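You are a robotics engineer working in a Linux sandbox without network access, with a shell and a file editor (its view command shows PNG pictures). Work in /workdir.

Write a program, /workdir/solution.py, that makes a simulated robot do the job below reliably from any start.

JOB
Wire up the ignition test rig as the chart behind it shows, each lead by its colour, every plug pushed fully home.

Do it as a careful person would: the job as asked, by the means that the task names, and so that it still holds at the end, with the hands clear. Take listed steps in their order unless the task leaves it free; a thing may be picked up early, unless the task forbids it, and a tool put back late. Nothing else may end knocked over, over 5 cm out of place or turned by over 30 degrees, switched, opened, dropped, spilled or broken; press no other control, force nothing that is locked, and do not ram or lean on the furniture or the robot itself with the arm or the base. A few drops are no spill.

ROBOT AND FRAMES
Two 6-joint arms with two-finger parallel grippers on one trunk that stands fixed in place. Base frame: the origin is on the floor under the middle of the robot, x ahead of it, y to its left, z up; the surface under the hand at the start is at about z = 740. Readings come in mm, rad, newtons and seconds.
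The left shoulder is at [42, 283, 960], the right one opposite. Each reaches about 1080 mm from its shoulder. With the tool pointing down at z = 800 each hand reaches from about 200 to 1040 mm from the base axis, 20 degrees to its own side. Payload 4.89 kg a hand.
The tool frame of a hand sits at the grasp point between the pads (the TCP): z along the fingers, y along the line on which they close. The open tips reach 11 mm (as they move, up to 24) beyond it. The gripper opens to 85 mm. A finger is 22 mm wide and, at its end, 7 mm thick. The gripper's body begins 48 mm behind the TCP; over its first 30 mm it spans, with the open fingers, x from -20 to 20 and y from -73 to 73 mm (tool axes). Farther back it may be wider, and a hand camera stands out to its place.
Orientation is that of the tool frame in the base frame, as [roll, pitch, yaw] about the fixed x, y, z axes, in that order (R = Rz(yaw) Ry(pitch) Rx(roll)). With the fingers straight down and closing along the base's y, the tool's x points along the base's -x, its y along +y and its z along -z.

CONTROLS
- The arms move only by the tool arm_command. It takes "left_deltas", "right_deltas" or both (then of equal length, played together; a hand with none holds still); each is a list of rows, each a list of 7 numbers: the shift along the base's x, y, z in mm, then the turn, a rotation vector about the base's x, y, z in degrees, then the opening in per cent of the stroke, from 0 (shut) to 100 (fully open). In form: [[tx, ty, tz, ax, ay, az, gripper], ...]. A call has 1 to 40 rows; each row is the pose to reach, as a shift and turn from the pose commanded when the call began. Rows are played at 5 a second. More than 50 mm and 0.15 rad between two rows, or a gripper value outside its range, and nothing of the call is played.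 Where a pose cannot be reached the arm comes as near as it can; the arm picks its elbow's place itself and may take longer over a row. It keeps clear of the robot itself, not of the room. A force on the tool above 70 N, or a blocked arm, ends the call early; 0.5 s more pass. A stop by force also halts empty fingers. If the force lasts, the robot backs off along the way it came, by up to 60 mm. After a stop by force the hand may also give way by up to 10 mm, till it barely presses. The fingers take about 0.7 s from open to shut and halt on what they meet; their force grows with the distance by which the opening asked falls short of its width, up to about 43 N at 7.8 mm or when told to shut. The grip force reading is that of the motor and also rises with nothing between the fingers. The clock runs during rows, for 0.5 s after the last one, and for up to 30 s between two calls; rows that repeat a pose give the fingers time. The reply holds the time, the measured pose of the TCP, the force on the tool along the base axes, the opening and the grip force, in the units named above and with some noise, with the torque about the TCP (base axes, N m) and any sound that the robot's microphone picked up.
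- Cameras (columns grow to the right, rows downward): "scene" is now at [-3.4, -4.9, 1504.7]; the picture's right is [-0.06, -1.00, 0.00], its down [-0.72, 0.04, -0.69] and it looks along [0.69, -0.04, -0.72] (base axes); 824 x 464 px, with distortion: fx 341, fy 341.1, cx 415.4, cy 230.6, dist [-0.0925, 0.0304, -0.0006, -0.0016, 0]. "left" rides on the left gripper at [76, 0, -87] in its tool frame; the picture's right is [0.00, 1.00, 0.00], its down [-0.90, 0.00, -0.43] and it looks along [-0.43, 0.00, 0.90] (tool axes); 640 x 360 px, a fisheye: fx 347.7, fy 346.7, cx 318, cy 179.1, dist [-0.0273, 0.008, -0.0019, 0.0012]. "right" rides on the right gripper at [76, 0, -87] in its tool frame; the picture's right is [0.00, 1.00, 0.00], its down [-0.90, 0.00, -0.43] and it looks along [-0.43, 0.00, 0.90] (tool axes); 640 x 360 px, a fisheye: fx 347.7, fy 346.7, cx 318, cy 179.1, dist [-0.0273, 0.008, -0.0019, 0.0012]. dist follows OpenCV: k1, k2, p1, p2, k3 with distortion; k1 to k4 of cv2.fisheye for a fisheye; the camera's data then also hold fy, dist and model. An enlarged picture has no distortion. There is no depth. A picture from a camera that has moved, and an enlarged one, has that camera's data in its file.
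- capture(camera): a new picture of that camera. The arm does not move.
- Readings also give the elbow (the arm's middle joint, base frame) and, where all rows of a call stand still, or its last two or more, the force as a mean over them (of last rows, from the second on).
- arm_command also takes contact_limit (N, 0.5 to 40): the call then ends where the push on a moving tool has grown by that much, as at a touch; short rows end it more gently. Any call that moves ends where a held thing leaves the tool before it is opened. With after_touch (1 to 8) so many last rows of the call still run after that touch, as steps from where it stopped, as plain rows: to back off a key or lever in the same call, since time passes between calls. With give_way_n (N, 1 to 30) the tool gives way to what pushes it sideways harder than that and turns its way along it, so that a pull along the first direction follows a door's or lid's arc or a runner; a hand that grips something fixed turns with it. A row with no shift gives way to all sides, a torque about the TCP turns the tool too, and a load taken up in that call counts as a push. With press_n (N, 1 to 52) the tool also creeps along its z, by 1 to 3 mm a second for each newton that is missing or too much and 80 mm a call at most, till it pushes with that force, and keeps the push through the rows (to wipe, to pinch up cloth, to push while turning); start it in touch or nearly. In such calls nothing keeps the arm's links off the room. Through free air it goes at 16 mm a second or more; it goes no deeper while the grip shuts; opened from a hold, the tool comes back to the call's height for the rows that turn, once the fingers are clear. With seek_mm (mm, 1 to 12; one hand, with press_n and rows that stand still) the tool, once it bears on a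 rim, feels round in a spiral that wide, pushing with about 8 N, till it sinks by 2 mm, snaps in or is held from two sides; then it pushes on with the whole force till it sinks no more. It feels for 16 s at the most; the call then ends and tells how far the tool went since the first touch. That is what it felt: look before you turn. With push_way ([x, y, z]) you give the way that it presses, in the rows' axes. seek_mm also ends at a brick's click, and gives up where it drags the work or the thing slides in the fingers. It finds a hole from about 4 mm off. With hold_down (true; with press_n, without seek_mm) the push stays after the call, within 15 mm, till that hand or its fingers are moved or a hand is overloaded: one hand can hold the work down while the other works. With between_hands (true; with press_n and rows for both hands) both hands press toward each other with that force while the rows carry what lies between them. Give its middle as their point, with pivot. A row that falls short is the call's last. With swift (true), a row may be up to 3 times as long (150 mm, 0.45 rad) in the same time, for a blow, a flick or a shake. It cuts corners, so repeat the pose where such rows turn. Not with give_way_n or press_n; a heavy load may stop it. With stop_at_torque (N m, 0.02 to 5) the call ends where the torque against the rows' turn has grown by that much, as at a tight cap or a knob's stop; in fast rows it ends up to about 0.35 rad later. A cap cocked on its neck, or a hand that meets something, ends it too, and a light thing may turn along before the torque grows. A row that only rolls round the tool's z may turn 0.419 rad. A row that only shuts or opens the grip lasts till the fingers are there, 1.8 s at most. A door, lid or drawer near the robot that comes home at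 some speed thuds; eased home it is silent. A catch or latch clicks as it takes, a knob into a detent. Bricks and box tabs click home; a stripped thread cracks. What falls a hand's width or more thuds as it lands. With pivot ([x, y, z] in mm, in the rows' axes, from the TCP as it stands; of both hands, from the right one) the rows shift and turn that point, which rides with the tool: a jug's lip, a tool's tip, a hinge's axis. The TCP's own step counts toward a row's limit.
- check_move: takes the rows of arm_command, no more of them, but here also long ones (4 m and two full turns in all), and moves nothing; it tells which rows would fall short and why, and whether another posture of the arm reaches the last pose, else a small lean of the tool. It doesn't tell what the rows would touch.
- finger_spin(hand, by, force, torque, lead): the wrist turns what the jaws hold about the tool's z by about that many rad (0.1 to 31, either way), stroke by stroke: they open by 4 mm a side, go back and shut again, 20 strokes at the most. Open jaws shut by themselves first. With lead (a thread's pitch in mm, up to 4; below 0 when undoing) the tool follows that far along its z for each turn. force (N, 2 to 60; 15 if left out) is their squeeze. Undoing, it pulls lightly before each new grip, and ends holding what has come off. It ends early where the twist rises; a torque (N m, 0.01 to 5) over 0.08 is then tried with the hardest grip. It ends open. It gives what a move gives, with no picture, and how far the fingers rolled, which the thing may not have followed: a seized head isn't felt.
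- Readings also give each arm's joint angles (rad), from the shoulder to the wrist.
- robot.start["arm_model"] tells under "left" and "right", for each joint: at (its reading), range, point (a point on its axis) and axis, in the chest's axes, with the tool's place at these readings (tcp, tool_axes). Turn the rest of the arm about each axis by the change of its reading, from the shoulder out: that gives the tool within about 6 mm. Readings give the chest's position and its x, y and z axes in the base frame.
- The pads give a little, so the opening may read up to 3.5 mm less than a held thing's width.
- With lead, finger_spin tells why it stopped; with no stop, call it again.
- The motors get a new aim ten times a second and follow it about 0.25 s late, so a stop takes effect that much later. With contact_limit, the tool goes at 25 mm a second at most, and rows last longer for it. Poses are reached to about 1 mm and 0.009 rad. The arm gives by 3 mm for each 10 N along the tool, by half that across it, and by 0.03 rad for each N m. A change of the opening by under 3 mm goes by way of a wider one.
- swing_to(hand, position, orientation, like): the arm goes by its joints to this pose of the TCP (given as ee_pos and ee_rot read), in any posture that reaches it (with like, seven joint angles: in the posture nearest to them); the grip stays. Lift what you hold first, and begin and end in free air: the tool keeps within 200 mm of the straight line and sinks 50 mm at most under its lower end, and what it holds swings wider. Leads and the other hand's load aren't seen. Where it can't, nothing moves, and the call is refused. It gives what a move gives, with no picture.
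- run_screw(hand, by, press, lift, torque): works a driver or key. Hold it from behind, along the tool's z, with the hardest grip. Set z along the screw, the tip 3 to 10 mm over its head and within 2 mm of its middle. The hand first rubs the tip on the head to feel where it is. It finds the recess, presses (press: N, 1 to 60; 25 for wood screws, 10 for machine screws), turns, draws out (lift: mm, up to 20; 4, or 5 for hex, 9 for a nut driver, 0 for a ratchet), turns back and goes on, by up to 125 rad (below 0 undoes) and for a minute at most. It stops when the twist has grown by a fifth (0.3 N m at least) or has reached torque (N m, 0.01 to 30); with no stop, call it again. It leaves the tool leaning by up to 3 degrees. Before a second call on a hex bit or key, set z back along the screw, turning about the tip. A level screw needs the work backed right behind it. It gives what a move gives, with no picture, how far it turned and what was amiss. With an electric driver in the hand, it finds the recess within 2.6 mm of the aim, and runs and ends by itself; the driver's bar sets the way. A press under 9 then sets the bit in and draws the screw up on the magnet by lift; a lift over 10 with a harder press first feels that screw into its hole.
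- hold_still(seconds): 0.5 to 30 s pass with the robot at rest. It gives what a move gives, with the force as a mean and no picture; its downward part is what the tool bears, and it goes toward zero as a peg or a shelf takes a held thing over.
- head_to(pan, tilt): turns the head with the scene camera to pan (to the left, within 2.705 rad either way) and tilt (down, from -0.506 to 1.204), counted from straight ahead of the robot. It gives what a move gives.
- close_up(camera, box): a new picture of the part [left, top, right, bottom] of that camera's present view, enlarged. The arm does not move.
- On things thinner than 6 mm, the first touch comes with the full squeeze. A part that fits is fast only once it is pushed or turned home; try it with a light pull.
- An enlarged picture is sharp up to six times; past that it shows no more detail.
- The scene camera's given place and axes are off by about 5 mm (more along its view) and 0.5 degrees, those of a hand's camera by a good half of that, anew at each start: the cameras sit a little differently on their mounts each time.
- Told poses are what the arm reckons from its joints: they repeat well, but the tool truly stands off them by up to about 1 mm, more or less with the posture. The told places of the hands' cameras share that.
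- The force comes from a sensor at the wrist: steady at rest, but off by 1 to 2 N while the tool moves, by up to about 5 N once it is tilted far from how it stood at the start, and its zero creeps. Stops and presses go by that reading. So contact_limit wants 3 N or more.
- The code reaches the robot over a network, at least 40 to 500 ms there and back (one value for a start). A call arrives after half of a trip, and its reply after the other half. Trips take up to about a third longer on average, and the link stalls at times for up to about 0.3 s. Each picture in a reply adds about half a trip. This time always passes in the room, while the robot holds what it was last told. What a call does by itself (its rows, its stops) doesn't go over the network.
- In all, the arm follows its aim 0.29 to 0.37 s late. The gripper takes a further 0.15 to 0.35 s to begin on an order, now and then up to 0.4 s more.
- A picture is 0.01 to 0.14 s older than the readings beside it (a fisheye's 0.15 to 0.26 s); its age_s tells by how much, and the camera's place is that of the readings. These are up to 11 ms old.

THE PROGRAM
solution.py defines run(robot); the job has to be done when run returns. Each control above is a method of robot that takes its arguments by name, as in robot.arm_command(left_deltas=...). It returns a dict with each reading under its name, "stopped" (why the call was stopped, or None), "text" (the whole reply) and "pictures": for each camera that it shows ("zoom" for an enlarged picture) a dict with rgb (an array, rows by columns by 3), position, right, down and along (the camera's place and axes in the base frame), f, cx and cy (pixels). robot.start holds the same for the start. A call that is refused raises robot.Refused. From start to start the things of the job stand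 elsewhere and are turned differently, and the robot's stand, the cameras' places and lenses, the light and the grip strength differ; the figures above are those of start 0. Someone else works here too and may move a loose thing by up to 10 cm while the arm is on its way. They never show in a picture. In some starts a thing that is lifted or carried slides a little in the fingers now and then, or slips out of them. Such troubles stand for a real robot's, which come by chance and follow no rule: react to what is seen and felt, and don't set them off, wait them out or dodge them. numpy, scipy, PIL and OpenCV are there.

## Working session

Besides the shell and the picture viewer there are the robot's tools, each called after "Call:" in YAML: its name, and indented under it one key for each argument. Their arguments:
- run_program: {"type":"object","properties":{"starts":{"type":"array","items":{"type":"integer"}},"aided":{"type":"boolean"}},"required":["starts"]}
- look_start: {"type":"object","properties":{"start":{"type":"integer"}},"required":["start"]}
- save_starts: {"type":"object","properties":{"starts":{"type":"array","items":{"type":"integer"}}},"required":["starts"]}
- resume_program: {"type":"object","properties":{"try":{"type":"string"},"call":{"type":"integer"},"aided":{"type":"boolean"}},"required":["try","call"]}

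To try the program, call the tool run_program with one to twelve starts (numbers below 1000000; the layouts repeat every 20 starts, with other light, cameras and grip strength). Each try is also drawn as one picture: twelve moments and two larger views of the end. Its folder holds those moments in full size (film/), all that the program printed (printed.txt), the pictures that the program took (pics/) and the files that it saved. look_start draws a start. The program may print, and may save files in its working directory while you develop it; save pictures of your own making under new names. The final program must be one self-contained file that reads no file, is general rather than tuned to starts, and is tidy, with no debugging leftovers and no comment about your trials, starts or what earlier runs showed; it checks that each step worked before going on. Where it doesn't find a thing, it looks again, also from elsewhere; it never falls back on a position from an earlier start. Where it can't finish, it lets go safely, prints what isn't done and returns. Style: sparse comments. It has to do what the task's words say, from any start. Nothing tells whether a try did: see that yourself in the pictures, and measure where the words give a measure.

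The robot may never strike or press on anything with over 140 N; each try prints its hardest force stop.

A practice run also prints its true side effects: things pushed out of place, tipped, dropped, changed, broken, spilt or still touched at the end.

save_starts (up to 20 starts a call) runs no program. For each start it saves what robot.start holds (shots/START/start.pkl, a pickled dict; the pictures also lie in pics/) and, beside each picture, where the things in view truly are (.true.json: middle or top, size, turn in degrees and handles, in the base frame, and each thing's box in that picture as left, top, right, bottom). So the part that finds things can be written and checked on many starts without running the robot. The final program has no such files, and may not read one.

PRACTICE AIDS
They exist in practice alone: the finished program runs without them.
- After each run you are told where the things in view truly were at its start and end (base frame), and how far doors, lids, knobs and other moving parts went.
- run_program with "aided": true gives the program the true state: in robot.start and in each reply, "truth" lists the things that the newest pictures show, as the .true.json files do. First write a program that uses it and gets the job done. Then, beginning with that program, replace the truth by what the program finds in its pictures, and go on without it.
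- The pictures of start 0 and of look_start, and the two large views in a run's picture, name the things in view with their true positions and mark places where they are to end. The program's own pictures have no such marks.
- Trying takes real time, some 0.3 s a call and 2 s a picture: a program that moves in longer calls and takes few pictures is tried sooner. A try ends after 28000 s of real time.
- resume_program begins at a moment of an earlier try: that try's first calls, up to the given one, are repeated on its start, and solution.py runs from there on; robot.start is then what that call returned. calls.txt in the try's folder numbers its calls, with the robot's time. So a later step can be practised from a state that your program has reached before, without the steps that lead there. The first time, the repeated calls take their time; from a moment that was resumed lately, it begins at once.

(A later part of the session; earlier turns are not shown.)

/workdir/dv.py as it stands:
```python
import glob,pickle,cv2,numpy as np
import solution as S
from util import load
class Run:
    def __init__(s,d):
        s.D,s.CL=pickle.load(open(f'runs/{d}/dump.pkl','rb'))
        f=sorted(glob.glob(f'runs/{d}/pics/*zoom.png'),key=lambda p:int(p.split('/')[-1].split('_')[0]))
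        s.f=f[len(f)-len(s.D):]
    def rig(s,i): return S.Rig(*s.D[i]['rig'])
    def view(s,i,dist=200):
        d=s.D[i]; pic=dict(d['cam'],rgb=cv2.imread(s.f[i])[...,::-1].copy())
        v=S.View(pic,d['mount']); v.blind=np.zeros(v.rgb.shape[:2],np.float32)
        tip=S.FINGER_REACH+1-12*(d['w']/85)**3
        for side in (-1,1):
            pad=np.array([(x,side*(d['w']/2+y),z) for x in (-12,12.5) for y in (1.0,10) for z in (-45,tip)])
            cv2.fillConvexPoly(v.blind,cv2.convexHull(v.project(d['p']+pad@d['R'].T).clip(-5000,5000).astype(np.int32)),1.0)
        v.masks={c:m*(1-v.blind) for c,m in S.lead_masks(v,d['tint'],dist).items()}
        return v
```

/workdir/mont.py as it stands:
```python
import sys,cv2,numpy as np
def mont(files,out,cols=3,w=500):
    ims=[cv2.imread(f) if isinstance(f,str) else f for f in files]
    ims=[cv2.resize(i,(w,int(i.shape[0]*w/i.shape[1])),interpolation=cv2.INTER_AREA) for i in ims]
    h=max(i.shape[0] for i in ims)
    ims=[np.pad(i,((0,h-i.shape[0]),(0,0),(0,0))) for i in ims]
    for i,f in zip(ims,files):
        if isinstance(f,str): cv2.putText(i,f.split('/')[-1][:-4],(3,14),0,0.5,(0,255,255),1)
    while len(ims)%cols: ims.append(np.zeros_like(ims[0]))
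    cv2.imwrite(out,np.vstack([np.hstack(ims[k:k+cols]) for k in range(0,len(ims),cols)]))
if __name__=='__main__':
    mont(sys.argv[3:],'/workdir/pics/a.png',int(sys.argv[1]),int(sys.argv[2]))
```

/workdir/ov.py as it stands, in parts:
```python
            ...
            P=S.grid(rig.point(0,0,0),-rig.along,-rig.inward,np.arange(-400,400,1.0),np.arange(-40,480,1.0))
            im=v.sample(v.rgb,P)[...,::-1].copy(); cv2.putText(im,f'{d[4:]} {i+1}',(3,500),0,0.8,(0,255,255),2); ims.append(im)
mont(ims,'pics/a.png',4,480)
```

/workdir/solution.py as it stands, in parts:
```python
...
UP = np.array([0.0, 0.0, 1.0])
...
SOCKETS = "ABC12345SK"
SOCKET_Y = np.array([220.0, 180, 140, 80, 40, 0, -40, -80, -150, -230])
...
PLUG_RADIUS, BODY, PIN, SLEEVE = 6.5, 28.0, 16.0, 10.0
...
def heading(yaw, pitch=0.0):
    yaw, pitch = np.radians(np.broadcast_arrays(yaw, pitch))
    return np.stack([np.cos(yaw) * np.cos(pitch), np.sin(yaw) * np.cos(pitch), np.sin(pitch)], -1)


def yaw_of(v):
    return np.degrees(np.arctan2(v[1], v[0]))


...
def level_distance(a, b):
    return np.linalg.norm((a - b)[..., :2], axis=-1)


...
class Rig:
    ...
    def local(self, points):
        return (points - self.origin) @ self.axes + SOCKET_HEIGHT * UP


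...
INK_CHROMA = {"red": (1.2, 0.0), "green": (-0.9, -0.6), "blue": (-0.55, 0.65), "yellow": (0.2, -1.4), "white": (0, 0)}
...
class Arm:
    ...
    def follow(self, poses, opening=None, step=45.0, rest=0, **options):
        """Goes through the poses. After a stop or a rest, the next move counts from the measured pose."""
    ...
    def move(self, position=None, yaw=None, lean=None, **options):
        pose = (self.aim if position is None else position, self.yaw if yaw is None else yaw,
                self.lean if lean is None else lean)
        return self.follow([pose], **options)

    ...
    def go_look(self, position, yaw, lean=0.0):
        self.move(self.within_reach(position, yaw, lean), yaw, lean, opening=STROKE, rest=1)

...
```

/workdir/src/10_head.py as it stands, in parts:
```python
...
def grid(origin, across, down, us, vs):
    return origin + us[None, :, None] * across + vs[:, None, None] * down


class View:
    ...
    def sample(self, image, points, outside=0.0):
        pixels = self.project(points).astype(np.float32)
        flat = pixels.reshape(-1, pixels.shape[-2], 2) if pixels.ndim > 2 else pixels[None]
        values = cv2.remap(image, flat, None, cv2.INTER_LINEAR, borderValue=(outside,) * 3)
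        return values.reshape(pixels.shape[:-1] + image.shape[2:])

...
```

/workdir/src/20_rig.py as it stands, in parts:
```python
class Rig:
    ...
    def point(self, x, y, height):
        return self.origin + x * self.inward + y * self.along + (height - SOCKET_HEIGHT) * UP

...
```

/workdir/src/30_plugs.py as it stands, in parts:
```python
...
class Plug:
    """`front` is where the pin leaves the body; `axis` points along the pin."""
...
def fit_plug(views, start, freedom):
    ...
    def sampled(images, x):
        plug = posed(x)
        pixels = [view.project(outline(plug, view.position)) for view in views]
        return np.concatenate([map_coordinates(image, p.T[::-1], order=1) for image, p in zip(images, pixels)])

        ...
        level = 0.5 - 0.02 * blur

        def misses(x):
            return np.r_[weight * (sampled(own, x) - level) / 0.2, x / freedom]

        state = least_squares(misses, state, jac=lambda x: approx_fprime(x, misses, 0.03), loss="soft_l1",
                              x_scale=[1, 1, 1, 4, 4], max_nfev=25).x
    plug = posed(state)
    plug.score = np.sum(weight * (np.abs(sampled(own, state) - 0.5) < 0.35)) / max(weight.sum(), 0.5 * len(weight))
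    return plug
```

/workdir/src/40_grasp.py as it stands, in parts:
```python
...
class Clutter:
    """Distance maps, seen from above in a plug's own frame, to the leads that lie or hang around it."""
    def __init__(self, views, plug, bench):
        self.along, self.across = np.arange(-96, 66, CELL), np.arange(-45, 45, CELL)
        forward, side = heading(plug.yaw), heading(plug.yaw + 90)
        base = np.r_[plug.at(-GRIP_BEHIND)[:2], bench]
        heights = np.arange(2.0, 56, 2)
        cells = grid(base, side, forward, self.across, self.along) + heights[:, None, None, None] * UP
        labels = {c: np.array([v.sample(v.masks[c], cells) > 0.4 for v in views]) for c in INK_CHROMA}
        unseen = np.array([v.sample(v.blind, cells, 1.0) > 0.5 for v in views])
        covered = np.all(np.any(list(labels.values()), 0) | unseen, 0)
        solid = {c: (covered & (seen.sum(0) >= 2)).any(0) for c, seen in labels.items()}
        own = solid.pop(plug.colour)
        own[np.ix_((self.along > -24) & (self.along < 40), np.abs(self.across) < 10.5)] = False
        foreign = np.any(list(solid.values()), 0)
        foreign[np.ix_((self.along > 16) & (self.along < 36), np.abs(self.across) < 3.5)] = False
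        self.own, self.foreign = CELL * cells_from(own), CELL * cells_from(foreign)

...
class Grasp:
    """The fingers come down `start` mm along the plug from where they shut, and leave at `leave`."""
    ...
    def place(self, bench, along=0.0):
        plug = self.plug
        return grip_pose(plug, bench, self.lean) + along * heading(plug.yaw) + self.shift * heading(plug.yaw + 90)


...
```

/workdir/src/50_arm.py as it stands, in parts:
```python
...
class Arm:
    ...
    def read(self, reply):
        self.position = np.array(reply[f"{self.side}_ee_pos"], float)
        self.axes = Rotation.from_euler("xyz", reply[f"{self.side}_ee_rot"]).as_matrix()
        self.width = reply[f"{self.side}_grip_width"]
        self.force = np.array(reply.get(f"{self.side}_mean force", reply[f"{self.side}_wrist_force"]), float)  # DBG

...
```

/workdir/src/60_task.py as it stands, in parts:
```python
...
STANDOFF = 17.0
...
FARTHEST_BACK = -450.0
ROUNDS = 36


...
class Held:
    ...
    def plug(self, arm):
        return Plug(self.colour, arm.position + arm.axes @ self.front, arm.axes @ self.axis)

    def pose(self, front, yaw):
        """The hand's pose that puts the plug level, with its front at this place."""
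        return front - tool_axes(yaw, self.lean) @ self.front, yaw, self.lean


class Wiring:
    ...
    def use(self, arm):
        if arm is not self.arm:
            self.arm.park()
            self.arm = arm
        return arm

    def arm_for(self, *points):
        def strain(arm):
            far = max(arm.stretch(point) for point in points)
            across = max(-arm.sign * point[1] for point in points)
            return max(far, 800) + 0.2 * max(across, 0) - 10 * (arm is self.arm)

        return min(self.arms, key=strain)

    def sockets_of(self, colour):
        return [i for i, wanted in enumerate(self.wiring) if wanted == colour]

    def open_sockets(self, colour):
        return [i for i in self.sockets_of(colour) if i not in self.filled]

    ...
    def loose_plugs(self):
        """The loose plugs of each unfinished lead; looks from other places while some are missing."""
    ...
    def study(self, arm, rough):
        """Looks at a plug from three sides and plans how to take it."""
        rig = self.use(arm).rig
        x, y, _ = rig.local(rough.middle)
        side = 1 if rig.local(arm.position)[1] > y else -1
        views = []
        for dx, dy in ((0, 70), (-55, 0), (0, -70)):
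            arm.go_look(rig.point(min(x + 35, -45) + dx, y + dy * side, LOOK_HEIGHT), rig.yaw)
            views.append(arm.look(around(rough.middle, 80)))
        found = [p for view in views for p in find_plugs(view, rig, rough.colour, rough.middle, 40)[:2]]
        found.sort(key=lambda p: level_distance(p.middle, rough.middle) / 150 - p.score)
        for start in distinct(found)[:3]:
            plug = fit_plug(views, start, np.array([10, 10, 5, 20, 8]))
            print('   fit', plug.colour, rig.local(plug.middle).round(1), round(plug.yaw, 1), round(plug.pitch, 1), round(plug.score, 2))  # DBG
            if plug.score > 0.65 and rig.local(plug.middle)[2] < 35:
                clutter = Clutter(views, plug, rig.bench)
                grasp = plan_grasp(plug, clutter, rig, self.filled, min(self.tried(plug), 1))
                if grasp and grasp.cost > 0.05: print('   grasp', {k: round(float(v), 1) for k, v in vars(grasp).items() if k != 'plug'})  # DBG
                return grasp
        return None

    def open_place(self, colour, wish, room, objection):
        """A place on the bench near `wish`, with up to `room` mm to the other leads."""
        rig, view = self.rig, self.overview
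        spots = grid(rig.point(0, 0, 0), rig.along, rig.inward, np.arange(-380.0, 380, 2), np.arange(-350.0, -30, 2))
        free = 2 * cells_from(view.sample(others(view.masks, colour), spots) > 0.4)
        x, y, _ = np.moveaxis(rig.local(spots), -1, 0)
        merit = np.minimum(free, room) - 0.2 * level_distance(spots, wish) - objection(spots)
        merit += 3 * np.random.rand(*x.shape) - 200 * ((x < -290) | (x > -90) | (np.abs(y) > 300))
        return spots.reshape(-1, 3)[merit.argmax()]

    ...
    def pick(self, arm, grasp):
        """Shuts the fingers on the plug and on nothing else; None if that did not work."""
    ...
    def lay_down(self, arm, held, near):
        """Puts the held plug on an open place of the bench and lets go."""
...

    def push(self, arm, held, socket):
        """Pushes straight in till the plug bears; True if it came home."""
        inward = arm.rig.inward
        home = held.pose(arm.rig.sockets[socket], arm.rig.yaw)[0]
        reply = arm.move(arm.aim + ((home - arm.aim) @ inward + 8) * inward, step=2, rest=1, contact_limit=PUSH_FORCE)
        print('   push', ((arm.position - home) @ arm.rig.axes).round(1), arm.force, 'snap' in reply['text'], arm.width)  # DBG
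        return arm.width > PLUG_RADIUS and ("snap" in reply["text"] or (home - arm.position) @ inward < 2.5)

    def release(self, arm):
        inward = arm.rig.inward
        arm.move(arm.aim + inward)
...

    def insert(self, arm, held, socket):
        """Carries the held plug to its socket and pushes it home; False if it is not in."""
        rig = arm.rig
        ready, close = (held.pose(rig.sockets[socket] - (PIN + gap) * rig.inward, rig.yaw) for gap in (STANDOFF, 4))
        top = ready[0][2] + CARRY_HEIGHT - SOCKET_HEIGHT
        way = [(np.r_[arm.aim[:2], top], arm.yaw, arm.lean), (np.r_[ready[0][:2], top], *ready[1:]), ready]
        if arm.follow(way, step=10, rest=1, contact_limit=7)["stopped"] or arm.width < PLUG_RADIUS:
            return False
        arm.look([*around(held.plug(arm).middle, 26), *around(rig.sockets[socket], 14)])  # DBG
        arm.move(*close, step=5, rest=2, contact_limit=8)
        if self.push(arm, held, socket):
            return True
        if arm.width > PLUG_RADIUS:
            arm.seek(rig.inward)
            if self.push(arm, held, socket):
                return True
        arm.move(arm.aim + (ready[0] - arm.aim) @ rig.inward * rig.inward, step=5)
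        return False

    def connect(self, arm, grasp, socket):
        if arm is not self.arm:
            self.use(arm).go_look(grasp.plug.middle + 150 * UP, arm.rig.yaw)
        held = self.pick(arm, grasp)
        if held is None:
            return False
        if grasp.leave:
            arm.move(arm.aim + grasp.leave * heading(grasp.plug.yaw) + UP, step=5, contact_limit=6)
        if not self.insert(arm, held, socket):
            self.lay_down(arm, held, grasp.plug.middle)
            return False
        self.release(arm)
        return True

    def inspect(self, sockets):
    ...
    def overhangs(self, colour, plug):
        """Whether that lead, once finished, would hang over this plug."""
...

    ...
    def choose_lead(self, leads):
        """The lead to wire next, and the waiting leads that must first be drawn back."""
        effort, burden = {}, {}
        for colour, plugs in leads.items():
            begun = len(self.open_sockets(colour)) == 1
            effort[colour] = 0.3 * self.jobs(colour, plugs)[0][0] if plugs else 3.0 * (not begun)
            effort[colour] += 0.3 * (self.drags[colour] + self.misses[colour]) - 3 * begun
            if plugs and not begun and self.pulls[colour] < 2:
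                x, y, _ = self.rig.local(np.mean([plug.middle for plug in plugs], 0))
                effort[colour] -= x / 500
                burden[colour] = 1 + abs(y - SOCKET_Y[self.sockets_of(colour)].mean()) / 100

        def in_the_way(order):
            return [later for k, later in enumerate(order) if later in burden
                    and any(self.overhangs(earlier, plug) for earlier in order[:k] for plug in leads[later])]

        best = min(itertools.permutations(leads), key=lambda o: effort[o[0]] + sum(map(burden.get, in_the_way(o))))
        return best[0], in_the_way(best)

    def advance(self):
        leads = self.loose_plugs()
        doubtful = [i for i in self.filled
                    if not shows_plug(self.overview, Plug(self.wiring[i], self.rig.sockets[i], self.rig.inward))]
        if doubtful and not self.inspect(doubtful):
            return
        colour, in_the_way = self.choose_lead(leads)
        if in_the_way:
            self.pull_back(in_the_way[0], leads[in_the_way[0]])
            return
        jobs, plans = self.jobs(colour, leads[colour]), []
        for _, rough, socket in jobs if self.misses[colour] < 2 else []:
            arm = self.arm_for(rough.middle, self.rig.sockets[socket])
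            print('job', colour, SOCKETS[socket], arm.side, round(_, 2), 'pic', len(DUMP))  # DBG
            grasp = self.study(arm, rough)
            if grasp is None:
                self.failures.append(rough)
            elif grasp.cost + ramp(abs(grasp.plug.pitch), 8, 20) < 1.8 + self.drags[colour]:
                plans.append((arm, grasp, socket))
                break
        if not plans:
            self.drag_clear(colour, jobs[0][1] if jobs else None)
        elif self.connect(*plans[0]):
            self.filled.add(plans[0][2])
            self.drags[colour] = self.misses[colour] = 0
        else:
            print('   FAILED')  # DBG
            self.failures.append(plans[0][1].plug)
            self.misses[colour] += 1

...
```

```bash
cd /workdir && grep -B8 -A6 "off aim \[ 6.4" runs/008_start40/log.txt | cut -c1-200; echo; grep -B5 -A2 "seek" runs/008_start42/log.txt | cut -c1-130;  grep "seek" runs/008_start42/log.txt | cut -c380-; echo; grep -B8 -A16 "lay down" runs/008_start50/log.txt | cut -c1-170
```

```text
   push [ 0.9  0.6 -0.5] [-0.7 -0.4 -0.1] True 12.9
survey 24 [('r', -255, 162, -12), ('g', -140, -18, -24), ('g', -164, 38, -18), ('b', -63, 267, 30), ('y', -83, -227, 24), ('y', -61, -277, 18)]
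job blue B left 0.0 pic 24
   fit blue [-63.5 267.9   6.4] 30.7 -0.7 0.99
   push [-0.1 -0.  -0.3] [-1.3  0.5 -0.2] True 12.5
survey 31 [('r', -256, 162, -12), ('r', -255, 94, 0), ('g', -140, -19, -24), ('g', -164, 37, -18), ('y', -80, -226, 24), ('y', -62, -278, 18)]
job green 4 right 0.0 pic 31
   fit green [-139.9  -18.4    5.6] -23.0 0.1 0.97
   off aim [ 6.4 -0.6  0.9] [-19.    0.    1.2]
   push [ 1.6  0.9 -1. ] [-19.    0.    1.2] True 12.9
   off aim [-7.4  0.8 -1.1] [ 0.3 -0.6  0. ]
   off aim [-7.3  0.8 -1.2] [-0.3  0.1  0.9]
survey 38 [('r', -254, 162, 48), ('r', -209, 73, 60), ('g', -93, 47, -6), ('y', -79, -225, 24), ('y', -61, -278, 18)]
job green C left 0.16 pic 38
   fit green [-93.8  48.4   5.8] -8.3 0.2 1.0

   push [-0.1 -1.  -0.1] [-1.8  1.4 -1.5] True 12.4
survey 17 [('r', -255, 154, 0), ('r', -250, 80, 0), ('b', -128, 232, -6), ('b', -137, 178, -6), ('y', -132, -227, -18), ('y', -152
job white 5 right 0.0 pic 17
   fit white [-121.4  -76.2    8.7] -5.1 0.2 0.89
   push [-16.1   0.    1. ] [-0.6 -0.7  0.3] False 12.8
   seek time_s: 167.3 left_ee_pos: [480.0, 439.5, 1050.1] left_ee_rot: [3.138, -0.002, 3.141] left_wrist_force: [0.3, 0.0, -0.5] l
   push [ 0.5 -0.5  3.1] [-1.3  0.4 -1.1] False 12.8
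survey 24 [('r', -255, 154, 0), ('r', -250, 81, 0), ('b', -129, 232, -6), ('b', -136, 177, -6), ('y', -131, -228, -18), ('y', -151
--
   push [-0.1 -0.7  1.5] [-0.7 -0.1  0.5] True 12.8
survey 67 [('y', -87, -206, -12)]
job yellow 3 right 0.0 pic 67
   fit yellow [ -88.5 -205.9    8.4] -10.5 -0.6 0.9
   push [-15.3   0.1   0.8] [-2.3 -1.1  1.5] False 12.0
   seek time_s: 431.8 left_ee_pos: [480.4, 440.2, 1050.3] left_ee_rot: [-3.138, 0.002, -3.138] left_wrist_force: [0.2, 0.4, -0.3] 
   push [ 0.  -0.9  2.9] [-2.4  0.7 -1.6] False 12.0
seat A True -0.3; seat B True -0.2; seat C True -0.3; seat 1 True -0.2; seat 2 True -0.2; seat 3 True -0.4; seat 4 True -0.1; seat
, 806.0] right_ee_rot: [3.133 [-19.2 -80.8  66.7]
5, 806.2] right_ee_rot: [3.13 [-20.2  -1.2  66.4]

   push [0.8 1.1 0.3] [-0.6  0.3  0. ] True 12.8
survey 38 [('r', -253, 124, -6), ('r', -254, 52, -6), ('b', -160, 181, 6), ('b', -169, 235, 6), ('y', -76, -225, -18)]
job yellow 3 right 0.0 pic 38
   fit yellow [ -76.2 -225.2    6.3] -18.5 -0.2 0.91
   grasp {'cost': 0.8, 'start': 28.0, 'shift': 2.0, 'turn': 0.0, 'opening': 22.0, 'lean': 6.0, 'leave': 28.0, 'yaw': -18.5}
   refit 43 [ 5.7  0.9 -0. ] -15.8 0.97
   stop: stopped in row 2 (right   the force on the tool changed by as much as  [ -76.3 -220.    25.2] [0.2 0.  0. ]
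   stop: stopped in row 3 (right   the force on the tool changed by as much as  [ -53.9 -235.    34. ] [-2.1  1.5 -3.2]
   lay down at [ -90. -228.    0.]
   stop: stopped in row 2 (right   the force on the tool changed by as much as  [ -54.2 -235.4   36.3] [-1.3  2.  -5.2]
   off aim [-0.7  0.  -2.5] [-1.   1.2  0.6]
   FAILED
survey 45 [('r', -254, 124, -6), ('r', -255, 52, -6), ('b', -160, 181, 6), ('b', -169, 236, 6), ('y', -46, -238, -18)]
job yellow 3 right 1.3 pic 45
   fit yellow [ -45.1 -238.8    6.4] -19.4 -0.4 0.84
   grasp {'cost': 2.2, 'start': -64.0, 'shift': 0.0, 'turn': 0.0, 'opening': 24.0, 'lean': 16.0, 'leave': -64.0, 'yaw': -19.4}
drag yellow True
   stop: stopped in row 11 (right : the force on the tool changed by as much as [-127.  -205.5   24.2] [ 0.  -0.2  1.5]
   cable 49 64.0 [-127.1 -205.5   24.6] -21 3.2 [-0.29 -0.08  0.72]
   drawn to [-184.5 -180.9   25.5] 0 3.2
survey 50 [('r', -253, 123, -6), ('r', -255, 51, -6), ('b', -160, 181, 6), ('b', -168, 236, 6), ('y', -88, -200, -6)]
job yellow 3 right 0.0 pic 50
   fit yellow [ -88.6 -200.     6.2] -9.2 -0.5 1.0
   push [-0.1  1.   0.3] [-1.6  0.4  1.2] True 12.5
survey 57 [('r', -253, 123, -6), ('r', -254, 51, -6), ('b', -160, 180, 6), ('b', -168, 236, 12)]
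```

```bash
cd /workdir && python3 - <<'EOF'
import sys
from dv import *
from mont import mont
ims=[]
for d,sel in [('008_start40',slice(-6,None)),('008_start43',slice(5,None)),('008_start48',slice(0,5)),('008_start50',slice(5,10))]:
    r=Run(d); L=[i for i,e in enumerate(r.D) if e['p'][2]>980][sel]
    for i in L:
        v=r.view(i,360); rig=r.rig(i)
        P=S.grid(rig.point(0,0,0),-rig.along,-rig.inward,np.arange(-380,380,1.0),np.arange(-40,420,1.0))
        im=v.sample(v.rgb,P)[...,::-1].copy(); cv2.putText(im,f'{d[4:]} {i+1}',(3,440),0,1.0,(0,255,255),2); ims.append(im)
mont(ims,'pics/a.png',5,390)
EOF
```

```text
(no output)
```

View /workdir/pics/a.png

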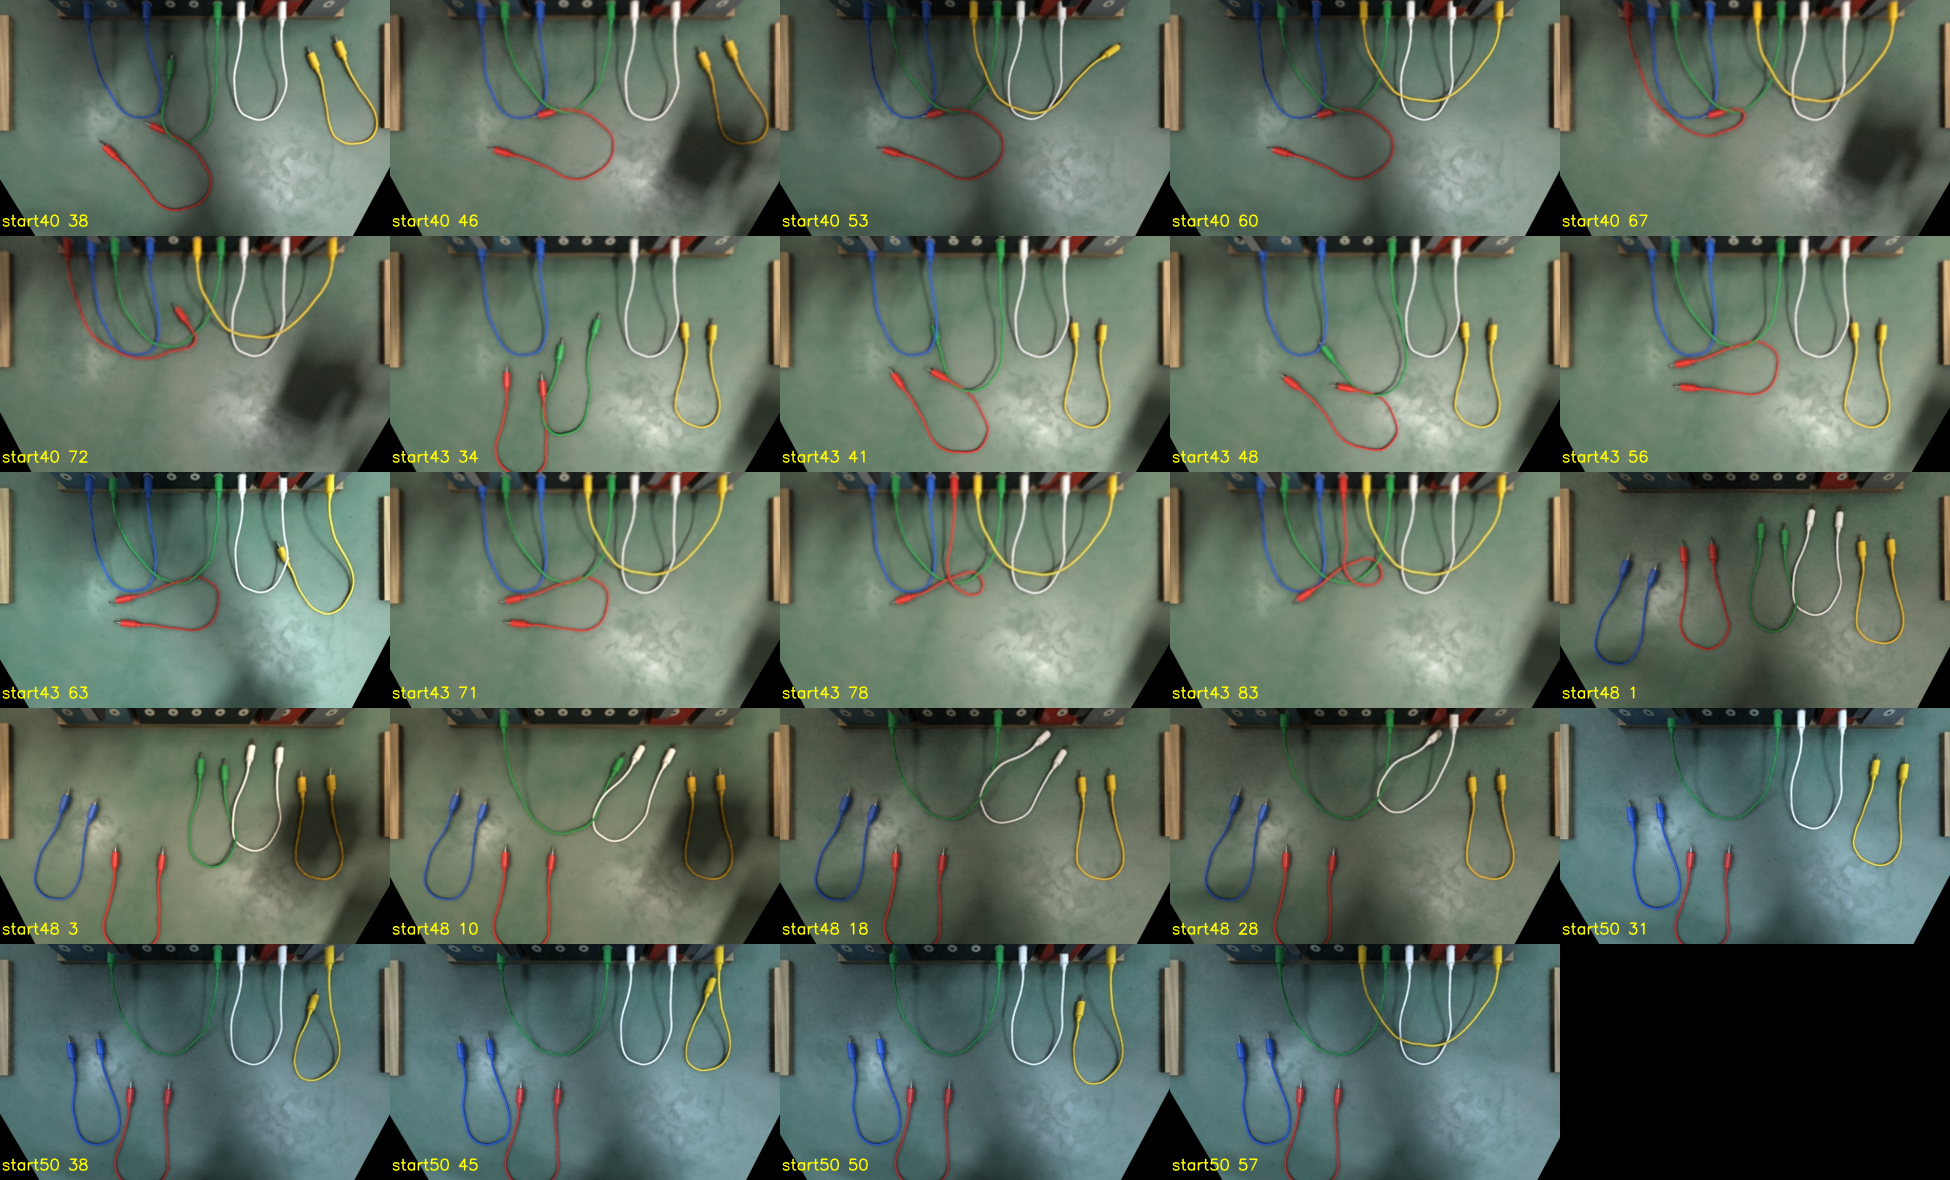

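```bash
cd /workdir && python3 - <<'EOF'
import glob,re,numpy as np
for f in sorted(glob.glob('runs/008_start*/log.txt'))+sorted(glob.glob('runs/007_start*/printed.txt')):
    L=open(f).read().split('\n'); cal=[eval(re.search(r'\[.*\]',l).group()) for l in L if l.startswith('calib')]
    out={'left':[],'right':[]}; side=None
    for l in L:
        if l.startswith('job'): side=l.split()[3]; col=l.split()[1][0]; z=None
        m=re.match(r'\s+fit \w+ \[(.*)\] (\S+) (\S+)',l)
        if m: z=float(m.group(1).split()[2]); pitch=float(m.group(3))
        m=re.match(r'\s+push \[(.*?)\]',l)
        if m and z is not None:
            d=[float(x) for x in m.group(1).split()]
            if d[0]>-3: out[side].append(f'{col}{z:.1f}/{d[2]:+.1f}')
    print(f[9:16],'L %.1f'%(cal[0][8]-785),' '.join(out['left']),'| R %.1f'%(cal[1][8]-785),' '.join(out['right']))
EOF
```

```text
start40 L 0.6 b6.1/-0.5 b6.4/-0.3 g5.8/-1.6 r6.3/-0.2 r7.4/+0.8 | R -0.5 w6.8/-0.1 w6.2/-0.1 g5.6/-1.0 y6.5/+0.4 y6.3/-0.3
start41 L -0.2 b6.6/+0.1 b6.4/+0.2 w6.5/+0.7 g6.3/-0.2 g6.9/+0.4 r6.5/-0.1 y6.6/+0.3 | R -0.5 w7.5/+0.7 y6.9/+0.1
start42 L -0.7 g6.6/+1.0 g5.8/-0.1 b6.9/+0.2 b5.8/+0.0 r6.6/-0.0 r6.7/+0.5 | R -0.2 w8.7/+3.1 w8.6/+2.1 y8.3/+1.5 y8.4/+2.9
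start43 L 0.1 w6.4/+0.1 b6.4/-0.4 b6.2/-0.5 g6.4/-0.0 g6.6/+0.5 y5.5/-1.3 r7.4/-0.2 r7.0/+0.6 | R 0.2 w7.0/+0.3 y6.3/-0.2
start44 L 0.2 b6.7/-0.2 b7.3/+0.7 g5.5/-0.2 r6.0/-0.5 r6.6/-0.2 | R -0.2 w7.2/+0.5 w6.2/-0.1 g5.7/-0.4 y6.1/-0.7 y5.9/-0.4
start45 L -0.6 b7.2/+0.3 b7.4/+0.1 g6.3/+0.6 r7.1/+0.5 r6.5/-0.4 | R -0.9 w7.3/+0.7 w6.9/+0.5 g5.0/-0.8 y7.9/+1.0 y7.2/+0.2
start47 L -0.5 b5.9/-0.2 b5.5/-0.2 g6.0/-0.2 g6.1/-0.2 r6.3/+0.0 r5.7/-0.5 | R -1.3 w8.0/+1.2 w7.7/+0.8 y7.9/+0.9
start48 L 0.1 g6.5/+0.0 b6.7/-0.4 b6.1/-0.0 r6.6/+0.2 r5.6/-0.3 | R -0.7 g6.7/+0.4 w7.2/+0.8 w10.0/+0.1 y7.2/+0.9 y6.7/+0.8
start49 L -0.8 b6.4/+0.1 b6.3/-0.6 g5.7/-0.1 r6.3/-0.1 r6.0/-0.5 | R -0.2 w6.5/+0.1 w6.4/+0.1 g6.4/+0.2 y6.1/-0.1 y5.9/+0.2
start50 L 0.8 g6.6/+0.0 g7.0/-0.5 b6.7/+0.5 b5.6/-0.2 r6.3/-0.5 r5.6/-0.4 | R -0.8 w6.7/+0.3 w6.5/+0.1 y6.3/+0.3 y6.2/+0.3
start51 L 1.6 g5.7/-0.6 b7.0/+0.2 b6.7/-0.0 r6.4/-0.5 | R 1.2 w6.4/-0.2 w6.6/+0.3 g5.9/-0.8 y6.2/-0.1 y5.8/-0.4 r6.0/+0.0
start54 L 0.2 g6.6/+0.1 b5.9/-0.2 b6.0/+0.0 r6.4/-0.2 r6.2/-0.0 | R 0.2 w6.4/+0.1 w6.3/+0.5 g6.2/+0.2 y5.9/+0.1 y5.8/+0.2
start20 L -1.3 b7.1/+0.1 b6.4/-0.1 g6.2/+0.1 r6.6/-0.0 r7.9/-0.6 | R 0.5 w6.5/+0.2 w7.2/+0.6 g6.4/-0.1 y7.1/+0.4 y6.0/-1.1
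start26 L 0.4 g6.7/+0.5 b6.7/+0.5 b7.5/+0.7 r6.5/+0.2 r6.5/-0.5 | R 1.2 g7.3/+0.5 w6.1/-0.5 w6.1/+0.2 y6.0/-0.2 y5.6/-0.3
start32 L -1.1 b6.1/-0.2 b6.1/-0.1 w7.0/+0.8 g6.1/+0.3 g5.5/-0.6 y5.6/-0.2 r6.5/-0.1 r6.9/+0.7 | R -2.0 w6.8/+0.4 y6.3/-0.0
start33 L 0.5 b6.1/-0.2 b5.8/-0.2 g5.7/-0.1 g5.4/-1.1 r6.2/-0.4 r5.2/-0.9 | R -0.3 w7.3/+0.4 w6.8/+0.3 y6.4/+0.2 y5.4/-0.4
start37 L 0.8 g6.6/-0.3 b5.9/-0.7 b5.7/-0.8 r7.3/-0.5 r5.7/-0.3 | R -0.1 w6.4/-0.2 w6.2/-1.2 g6.0/-0.5 y6.1/-0.3 y5.1/-0.9
start38 L 0.6 b6.3/+0.1 b6.6/+0.3 g6.1/+0.5 g6.5/-0.5 w6.1/-0.5 y4.9/-0.4 r6.2/-0.1 r6.2/+1.0 | R -0.8 w6.6/+0.4 y6.2/+0.2
```

```bash
cd /workdir && cp solution.py sol_v3.py && python3 - <<'EOF'
p='src/30_plugs.py'
s=open(p).read()
s=s.replace('''    plug.score = np.sum(weight * (np.abs(sampled(own, state) - 0.5) < 0.35)) / max(weight.sum(), 0.5 * len(weight))
    return plug
''','''    plug.score = np.sum(weight * (np.abs(sampled(own, state) - 0.5) < 0.35)) / max(weight.sum(), 0.5 * len(weight))
    return plug


def settled(plug, bench):
    """A plug whose lower end is found close to the bench rests on it."""
    gap = plug.middle[2] - BODY / 2 * max(abs(plug.axis[2]) - 0.04, 0) - PLUG_RADIUS - bench
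    return Plug(plug.colour, plug.front - 0.85 * gap * UP, plug.axis, plug.score) if gap < 2.8 else plug
''')
open(p,'w').write(s)

p='src/40_grasp.py'
s=open(p).read()
s=s.replace('''        foreign[np.ix_((self.along > 16)''','''        foreign |= own & (self.along >= 40)[:, None]
        foreign[np.ix_((self.along > 16)''')
open(p,'w').write(s)

p='src/60_task.py'
s=open(p).read()
s=s.replace('''                clutter = Clutter(views, plug, rig.bench)
''','''                plug = settled(plug, rig.bench)
                clutter = Clutter(views, plug, rig.bench)
''')
s=s.replace("@ inward + 8) * inward","@ inward + 11) * inward")
s=s.replace('''        merit += 3 * np.random.rand(*x.shape) - 200 * ((x < -290) | (x > -90) | (np.abs(y) > 300))''',
'''        merit += 3 * np.random.rand(*x.shape) - 200 * ((x < -300) | (x > -90) | (np.abs(y) > 300))''')
s=s.replace('''    def push(self, arm, held, socket):
''','''    def lay_out(self, arm, held, socket):
        """Lifts the whole lead by the held plug and lets its other plug down on an open place."""
        rig = arm.rig
        wish = rig.point(-290, SOCKET_Y[self.sockets_of(held.colour)].sum() - SOCKET_Y[socket], 0)
        spot = self.open_place(held.colour, wish, 70, lambda spots: np.abs(
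            np.clip(level_distance(spots, rig.sockets[socket]), 260, 320) - level_distance(spots, rig.sockets[socket])))
        yaw = yaw_of(rig.sockets[socket] - spot)
        high, low = (held.pose(spot + 80 * heading(yaw) + height * UP, yaw) for height in (HANGING + 60, HANGING - 30))
        print('   lay out at', rig.local(spot).round(), round(yaw))  # DBG
        first = (arm.aim + 40 * UP, arm.yaw, arm.lean)
        if not arm.follow([first, high], step=20, rest=8, contact_limit=7)["stopped"]:
            print('   hanging', arm.force, arm.width); self.robot.capture(camera="scene")  # DBG
            arm.move(*low, step=10, rest=1)
            self.robot.capture(camera="scene")  # DBG

    def replug(self, socket):
        """Frees a lead's loose plug by pulling out its seated one and laying the lead out anew."""
        print('replug', SOCKETS[socket])  # DBG
        arm = self.use(self.arm_for(self.rig.sockets[socket]))
        rig = arm.rig
        arm.go_look(rig.point(-60, SOCKET_Y[socket], 150), rig.yaw)
        held = self.pick(arm, Grasp(Plug(self.wiring[socket], rig.sockets[socket], rig.inward)))
        if held is None:
            return
        if arm.move(arm.aim - (PIN + STANDOFF) * rig.inward, step=3, rest=1, contact_limit=35)["stopped"]:
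            self.push(arm, held, socket)
            self.release(arm)
            return
        print('   pulled', arm.width, arm.force)  # DBG
        self.filled.remove(socket)
        self.deliver(arm, held, socket, True)

    def push(self, arm, held, socket):
''')
s=s.replace('''        way = [(np.r_[arm.aim[:2], top], arm.yaw, arm.lean), (np.r_[ready[0][:2], top], *ready[1:]), ready]
''','''        way = [(np.r_[arm.aim[:2], max(top, arm.aim[2])], arm.yaw, arm.lean), (np.r_[ready[0][:2], top], *ready[1:]), ready]
''')
s=s.replace('''        if not self.insert(arm, held, socket):
            self.lay_down(arm, held, grasp.plug.middle)
            return False
        self.release(arm)
        return True
''','''        return self.deliver(arm, held, socket, FORCE_LAY_OUT and len(self.open_sockets(held.colour)) == 2)

    def deliver(self, arm, held, socket, lay_out):
        origin = held.plug(arm).middle
        if lay_out:
            self.lay_out(arm, held, socket)
        if not self.insert(arm, held, socket):
            self.lay_down(arm, held, origin)
            return False
        self.release(arm)
        self.filled.add(socket)
        return True
''')
s=s.replace('''            self.filled.add(plans[0][2])
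''','''            if TEST_REPLUG and self.open_sockets(colour): self.loose_plugs(); self.replug(plans[0][2])  # DBG
''')
s=s.replace('''ROUNDS = 36
''','''HANGING = 410.0
ROUNDS = 36
FORCE_LAY_OUT = False
TEST_REPLUG = True  # DBG
''')
s=s.replace('''        def in_the_way(order):
            return [later for k, later in enumerate(order) if later in burden
                    and any(self.overhangs(earlier, plug) for earlier in order[:k] for plug in leads[later])]
''','''        finished = tuple(colour for colour in INK_CHROMA if colour not in leads)

        def in_the_way(order):
            return [later for k, later in enumerate(order) if later in burden and
                    any(self.overhangs(earlier, plug) for earlier in finished + order[:k] for plug in leads[later])]
''')
s=s.replace("self.pulls[colour] < 2","self.pulls[colour] < 3")
open(p,'w').write(s)
EOF
cat src/*.py > solution.py && python3 -c "import solution"
```

```text
(no output)
```

Call:
run_program:
  starts: [41,43,48]

```text
start 41: the program ran to its end; ended at 933 s after 381 calls; force stops 0; side effects: none; picture: runs/009_start41/film.png
truly, at the start (base frame, mm): red lead middle [543.0, 205.0, 744.0]; red plug middle [671.0, 230.0, 746.0], turned -88.0 degrees; red plug middle [647.0, 173.0, 746.0], turned -89.0 degrees; blue lead middle [594.0, 397.0, 743.0]; blue plug middle [711.0, 418.0, 746.0], turned -93.0 degrees; blue plug middle [708.0, 363.0, 746.0], turned -93.0 degrees; green lead middle [536.0, 121.0, 745.0]; green plug middle [659.0, 138.0, 746.0], turned -93.0 degrees; green plug middle [643.0, 78.0, 746.0], turned -97.0 degrees; yellow lead middle [590.0, -141.0, 743.0]; yellow plug middle [709.0, -154.0, 746.0], turned -110.0 degrees; yellow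 plug middle [690.0, -207.0, 746.0], turned -110.0 degrees; white lead middle [574.0, 31.0, 743.0]; white plug middle [692.0, 14.0, 746.0], turned -111.0 degrees; white plug middle [671.0, -39.0, 746.0], turned -114.0 degrees; black grommet middle [575.0, 493.0, 760.0], turned 90.0 degrees
truly, at the end (base frame, mm): red lead middle [641.0, 233.0, 764.0]; red plug middle [749.0, 325.0, 785.0], turned -90.0 degrees; red plug middle [749.0, 145.0, 785.0], turned -90.0 degrees; blue lead middle [638.0, 237.0, 760.0]; blue plug middle [749.0, 285.0, 785.0], turned -90.0 degrees; blue plug middle [749.0, 185.0, 785.0], turned -90.0 degrees; green lead middle [643.0, 156.0, 760.0]; green plug middle [749.0, 245.0, 785.0], turned -90.0 degrees; green plug middle [749.0, 65.0, 785.0], turned -90.0 degrees; yellow lead middle [648.0, -8.0, 765.0]; yellow plug middle [749.0, 105.0, 785.0], turned -90.0 degrees; yellow plug middle [749.0, -125.0, 785.0], turned -90.0 degrees; white lead middle [638.0, -10.0, 760.0]; white plug middle [749.0, 25.0, 785.0], turned -90.0 degrees; white plug middle [749.0, -45.0, 785.0], turned -90.0 degrees; black grommet middle [575.0, 493.0, 760.0], turned 90.0 degrees
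All ten plugs are home.

start 43: the program ran to its end; ended at 1185 s after 576 calls; force stops 0; side effects: none; picture: runs/009_start43/film.png
truly, at the start (base frame, mm): red lead middle [674.0, 207.0, 744.0]; red plug middle [796.0, 263.0, 746.0], turned -78.0 degrees; red plug middle [774.0, 203.0, 746.0], turned -73.0 degrees; blue lead middle [680.0, 402.0, 743.0]; blue plug middle [794.0, 365.0, 746.0], turned -123.0 degrees; blue plug middle [763.0, 318.0, 746.0], turned -123.0 degrees; green lead middle [679.0, 110.0, 744.0]; green plug middle [799.0, 117.0, 746.0], turned -99.0 degrees; green plug middle [787.0, 63.0, 746.0], turned -102.0 degrees; yellow lead middle [601.0, -113.0, 743.0]; yellow plug middle [719.0, -85.0, 746.0], turned -85.0 degrees; yellow plug middle [715.0, -139.0, 746.0], turned -94.0 degrees; white lead middle [671.0, -7.0, 743.0]; white plug middle [777.0, 21.0, 746.0], turned -88.0 degrees; white plug middle [796.0, -29.0, 746.0], turned -92.0 degrees; black grommet middle [675.0, 493.0, 760.0], turned 90.0 degrees
truly, at the end (base frame, mm): red lead middle [798.0, 256.0, 773.0]; red plug middle [849.0, 145.0, 785.0], turned -90.0 degrees; red plug middle [849.0, 325.0, 785.0], turned -90.0 degrees; blue lead middle [738.0, 242.0, 761.0]; blue plug middle [849.0, 285.0, 785.0], turned -90.0 degrees; blue plug middle [849.0, 185.0, 785.0], turned -90.0 degrees; green lead middle [743.0, 149.0, 763.0]; green plug middle [849.0, 245.0, 785.0], turned -90.0 degrees; green plug middle [849.0, 65.0, 785.0], turned -90.0 degrees; yellow lead middle [749.0, -10.0, 763.0]; yellow plug middle [849.0, 105.0, 785.0], turned -90.0 degrees; yellow plug middle [849.0, -125.0, 785.0], turned -90.0 degrees; white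 lead middle [738.0, -6.0, 759.0]; white plug middle [849.0, 25.0, 785.0], turned -90.0 degrees; white plug middle [849.0, -45.0, 785.0], turned -90.0 degrees; black grommet middle [675.0, 493.0, 760.0], turned 90.0 degrees
All ten plugs are home.

start 48: the program ran to its end; ended at 813 s after 380 calls; force stops 0; side effects: none; picture: runs/009_start48/film.png
truly, at the start (base frame, mm): red lead middle [528.0, 106.0, 743.0]; red plug middle [641.0, 143.0, 746.0], turned -85.0 degrees; red plug middle [646.0, 87.0, 746.0], turned -85.0 degrees; blue lead middle [499.0, 265.0, 743.0]; blue plug middle [618.0, 254.0, 746.0], turned -109.0 degrees; blue plug middle [600.0, 201.0, 746.0], turned -109.0 degrees; green lead middle [565.0, -26.0, 744.0]; green plug middle [685.0, -5.0, 746.0], turned -93.0 degrees; green plug middle [673.0, -51.0, 746.0], turned -89.0 degrees; yellow lead middle [538.0, -234.0, 743.0]; yellow plug middle [652.0, -199.0, 746.0], turned -86.0 degrees; yellow plug middle [655.0, -254.0, 746.0], turned -86.0 degrees; white lead middle [595.0, -114.0, 744.0]; white plug middle [711.0, -101.0, 746.0], turned -100.0 degrees; white plug middle [707.0, -156.0, 746.0], turned -95.0 degrees; black grommet middle [575.0, 393.0, 760.0], turned 90.0 degrees
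truly, at the end (base frame, mm): red lead middle [641.0, 131.0, 764.0]; red plug middle [749.0, 225.0, 785.0], turned -90.0 degrees; red plug middle [749.0, 45.0, 785.0], turned -90.0 degrees; blue lead middle [637.0, 134.0, 761.0]; blue plug middle [749.0, 185.0, 785.0], turned -90.0 degrees; blue plug middle [749.0, 85.0, 785.0], turned -90.0 degrees; green lead middle [643.0, 55.0, 759.0]; green plug middle [749.0, 145.0, 785.0], turned -90.0 degrees; green plug middle [749.0, -35.0, 785.0], turned -90.0 degrees; yellow lead middle [649.0, -111.0, 764.0]; yellow plug middle [749.0, 5.0, 785.0], turned -90.0 degrees; yellow plug middle [749.0, -225.0, 785.0], turned -90.0 degrees; white lead middle [638.0, -107.0, 760.0]; white plug middle [749.0, -75.0, 785.0], turned -90.0 degrees; white plug middle [749.0, -145.0, 785.0], turned -90.0 degrees; black grommet middle [575.0, 393.0, 760.0], turned 90.0 degrees
All ten plugs are home.
```

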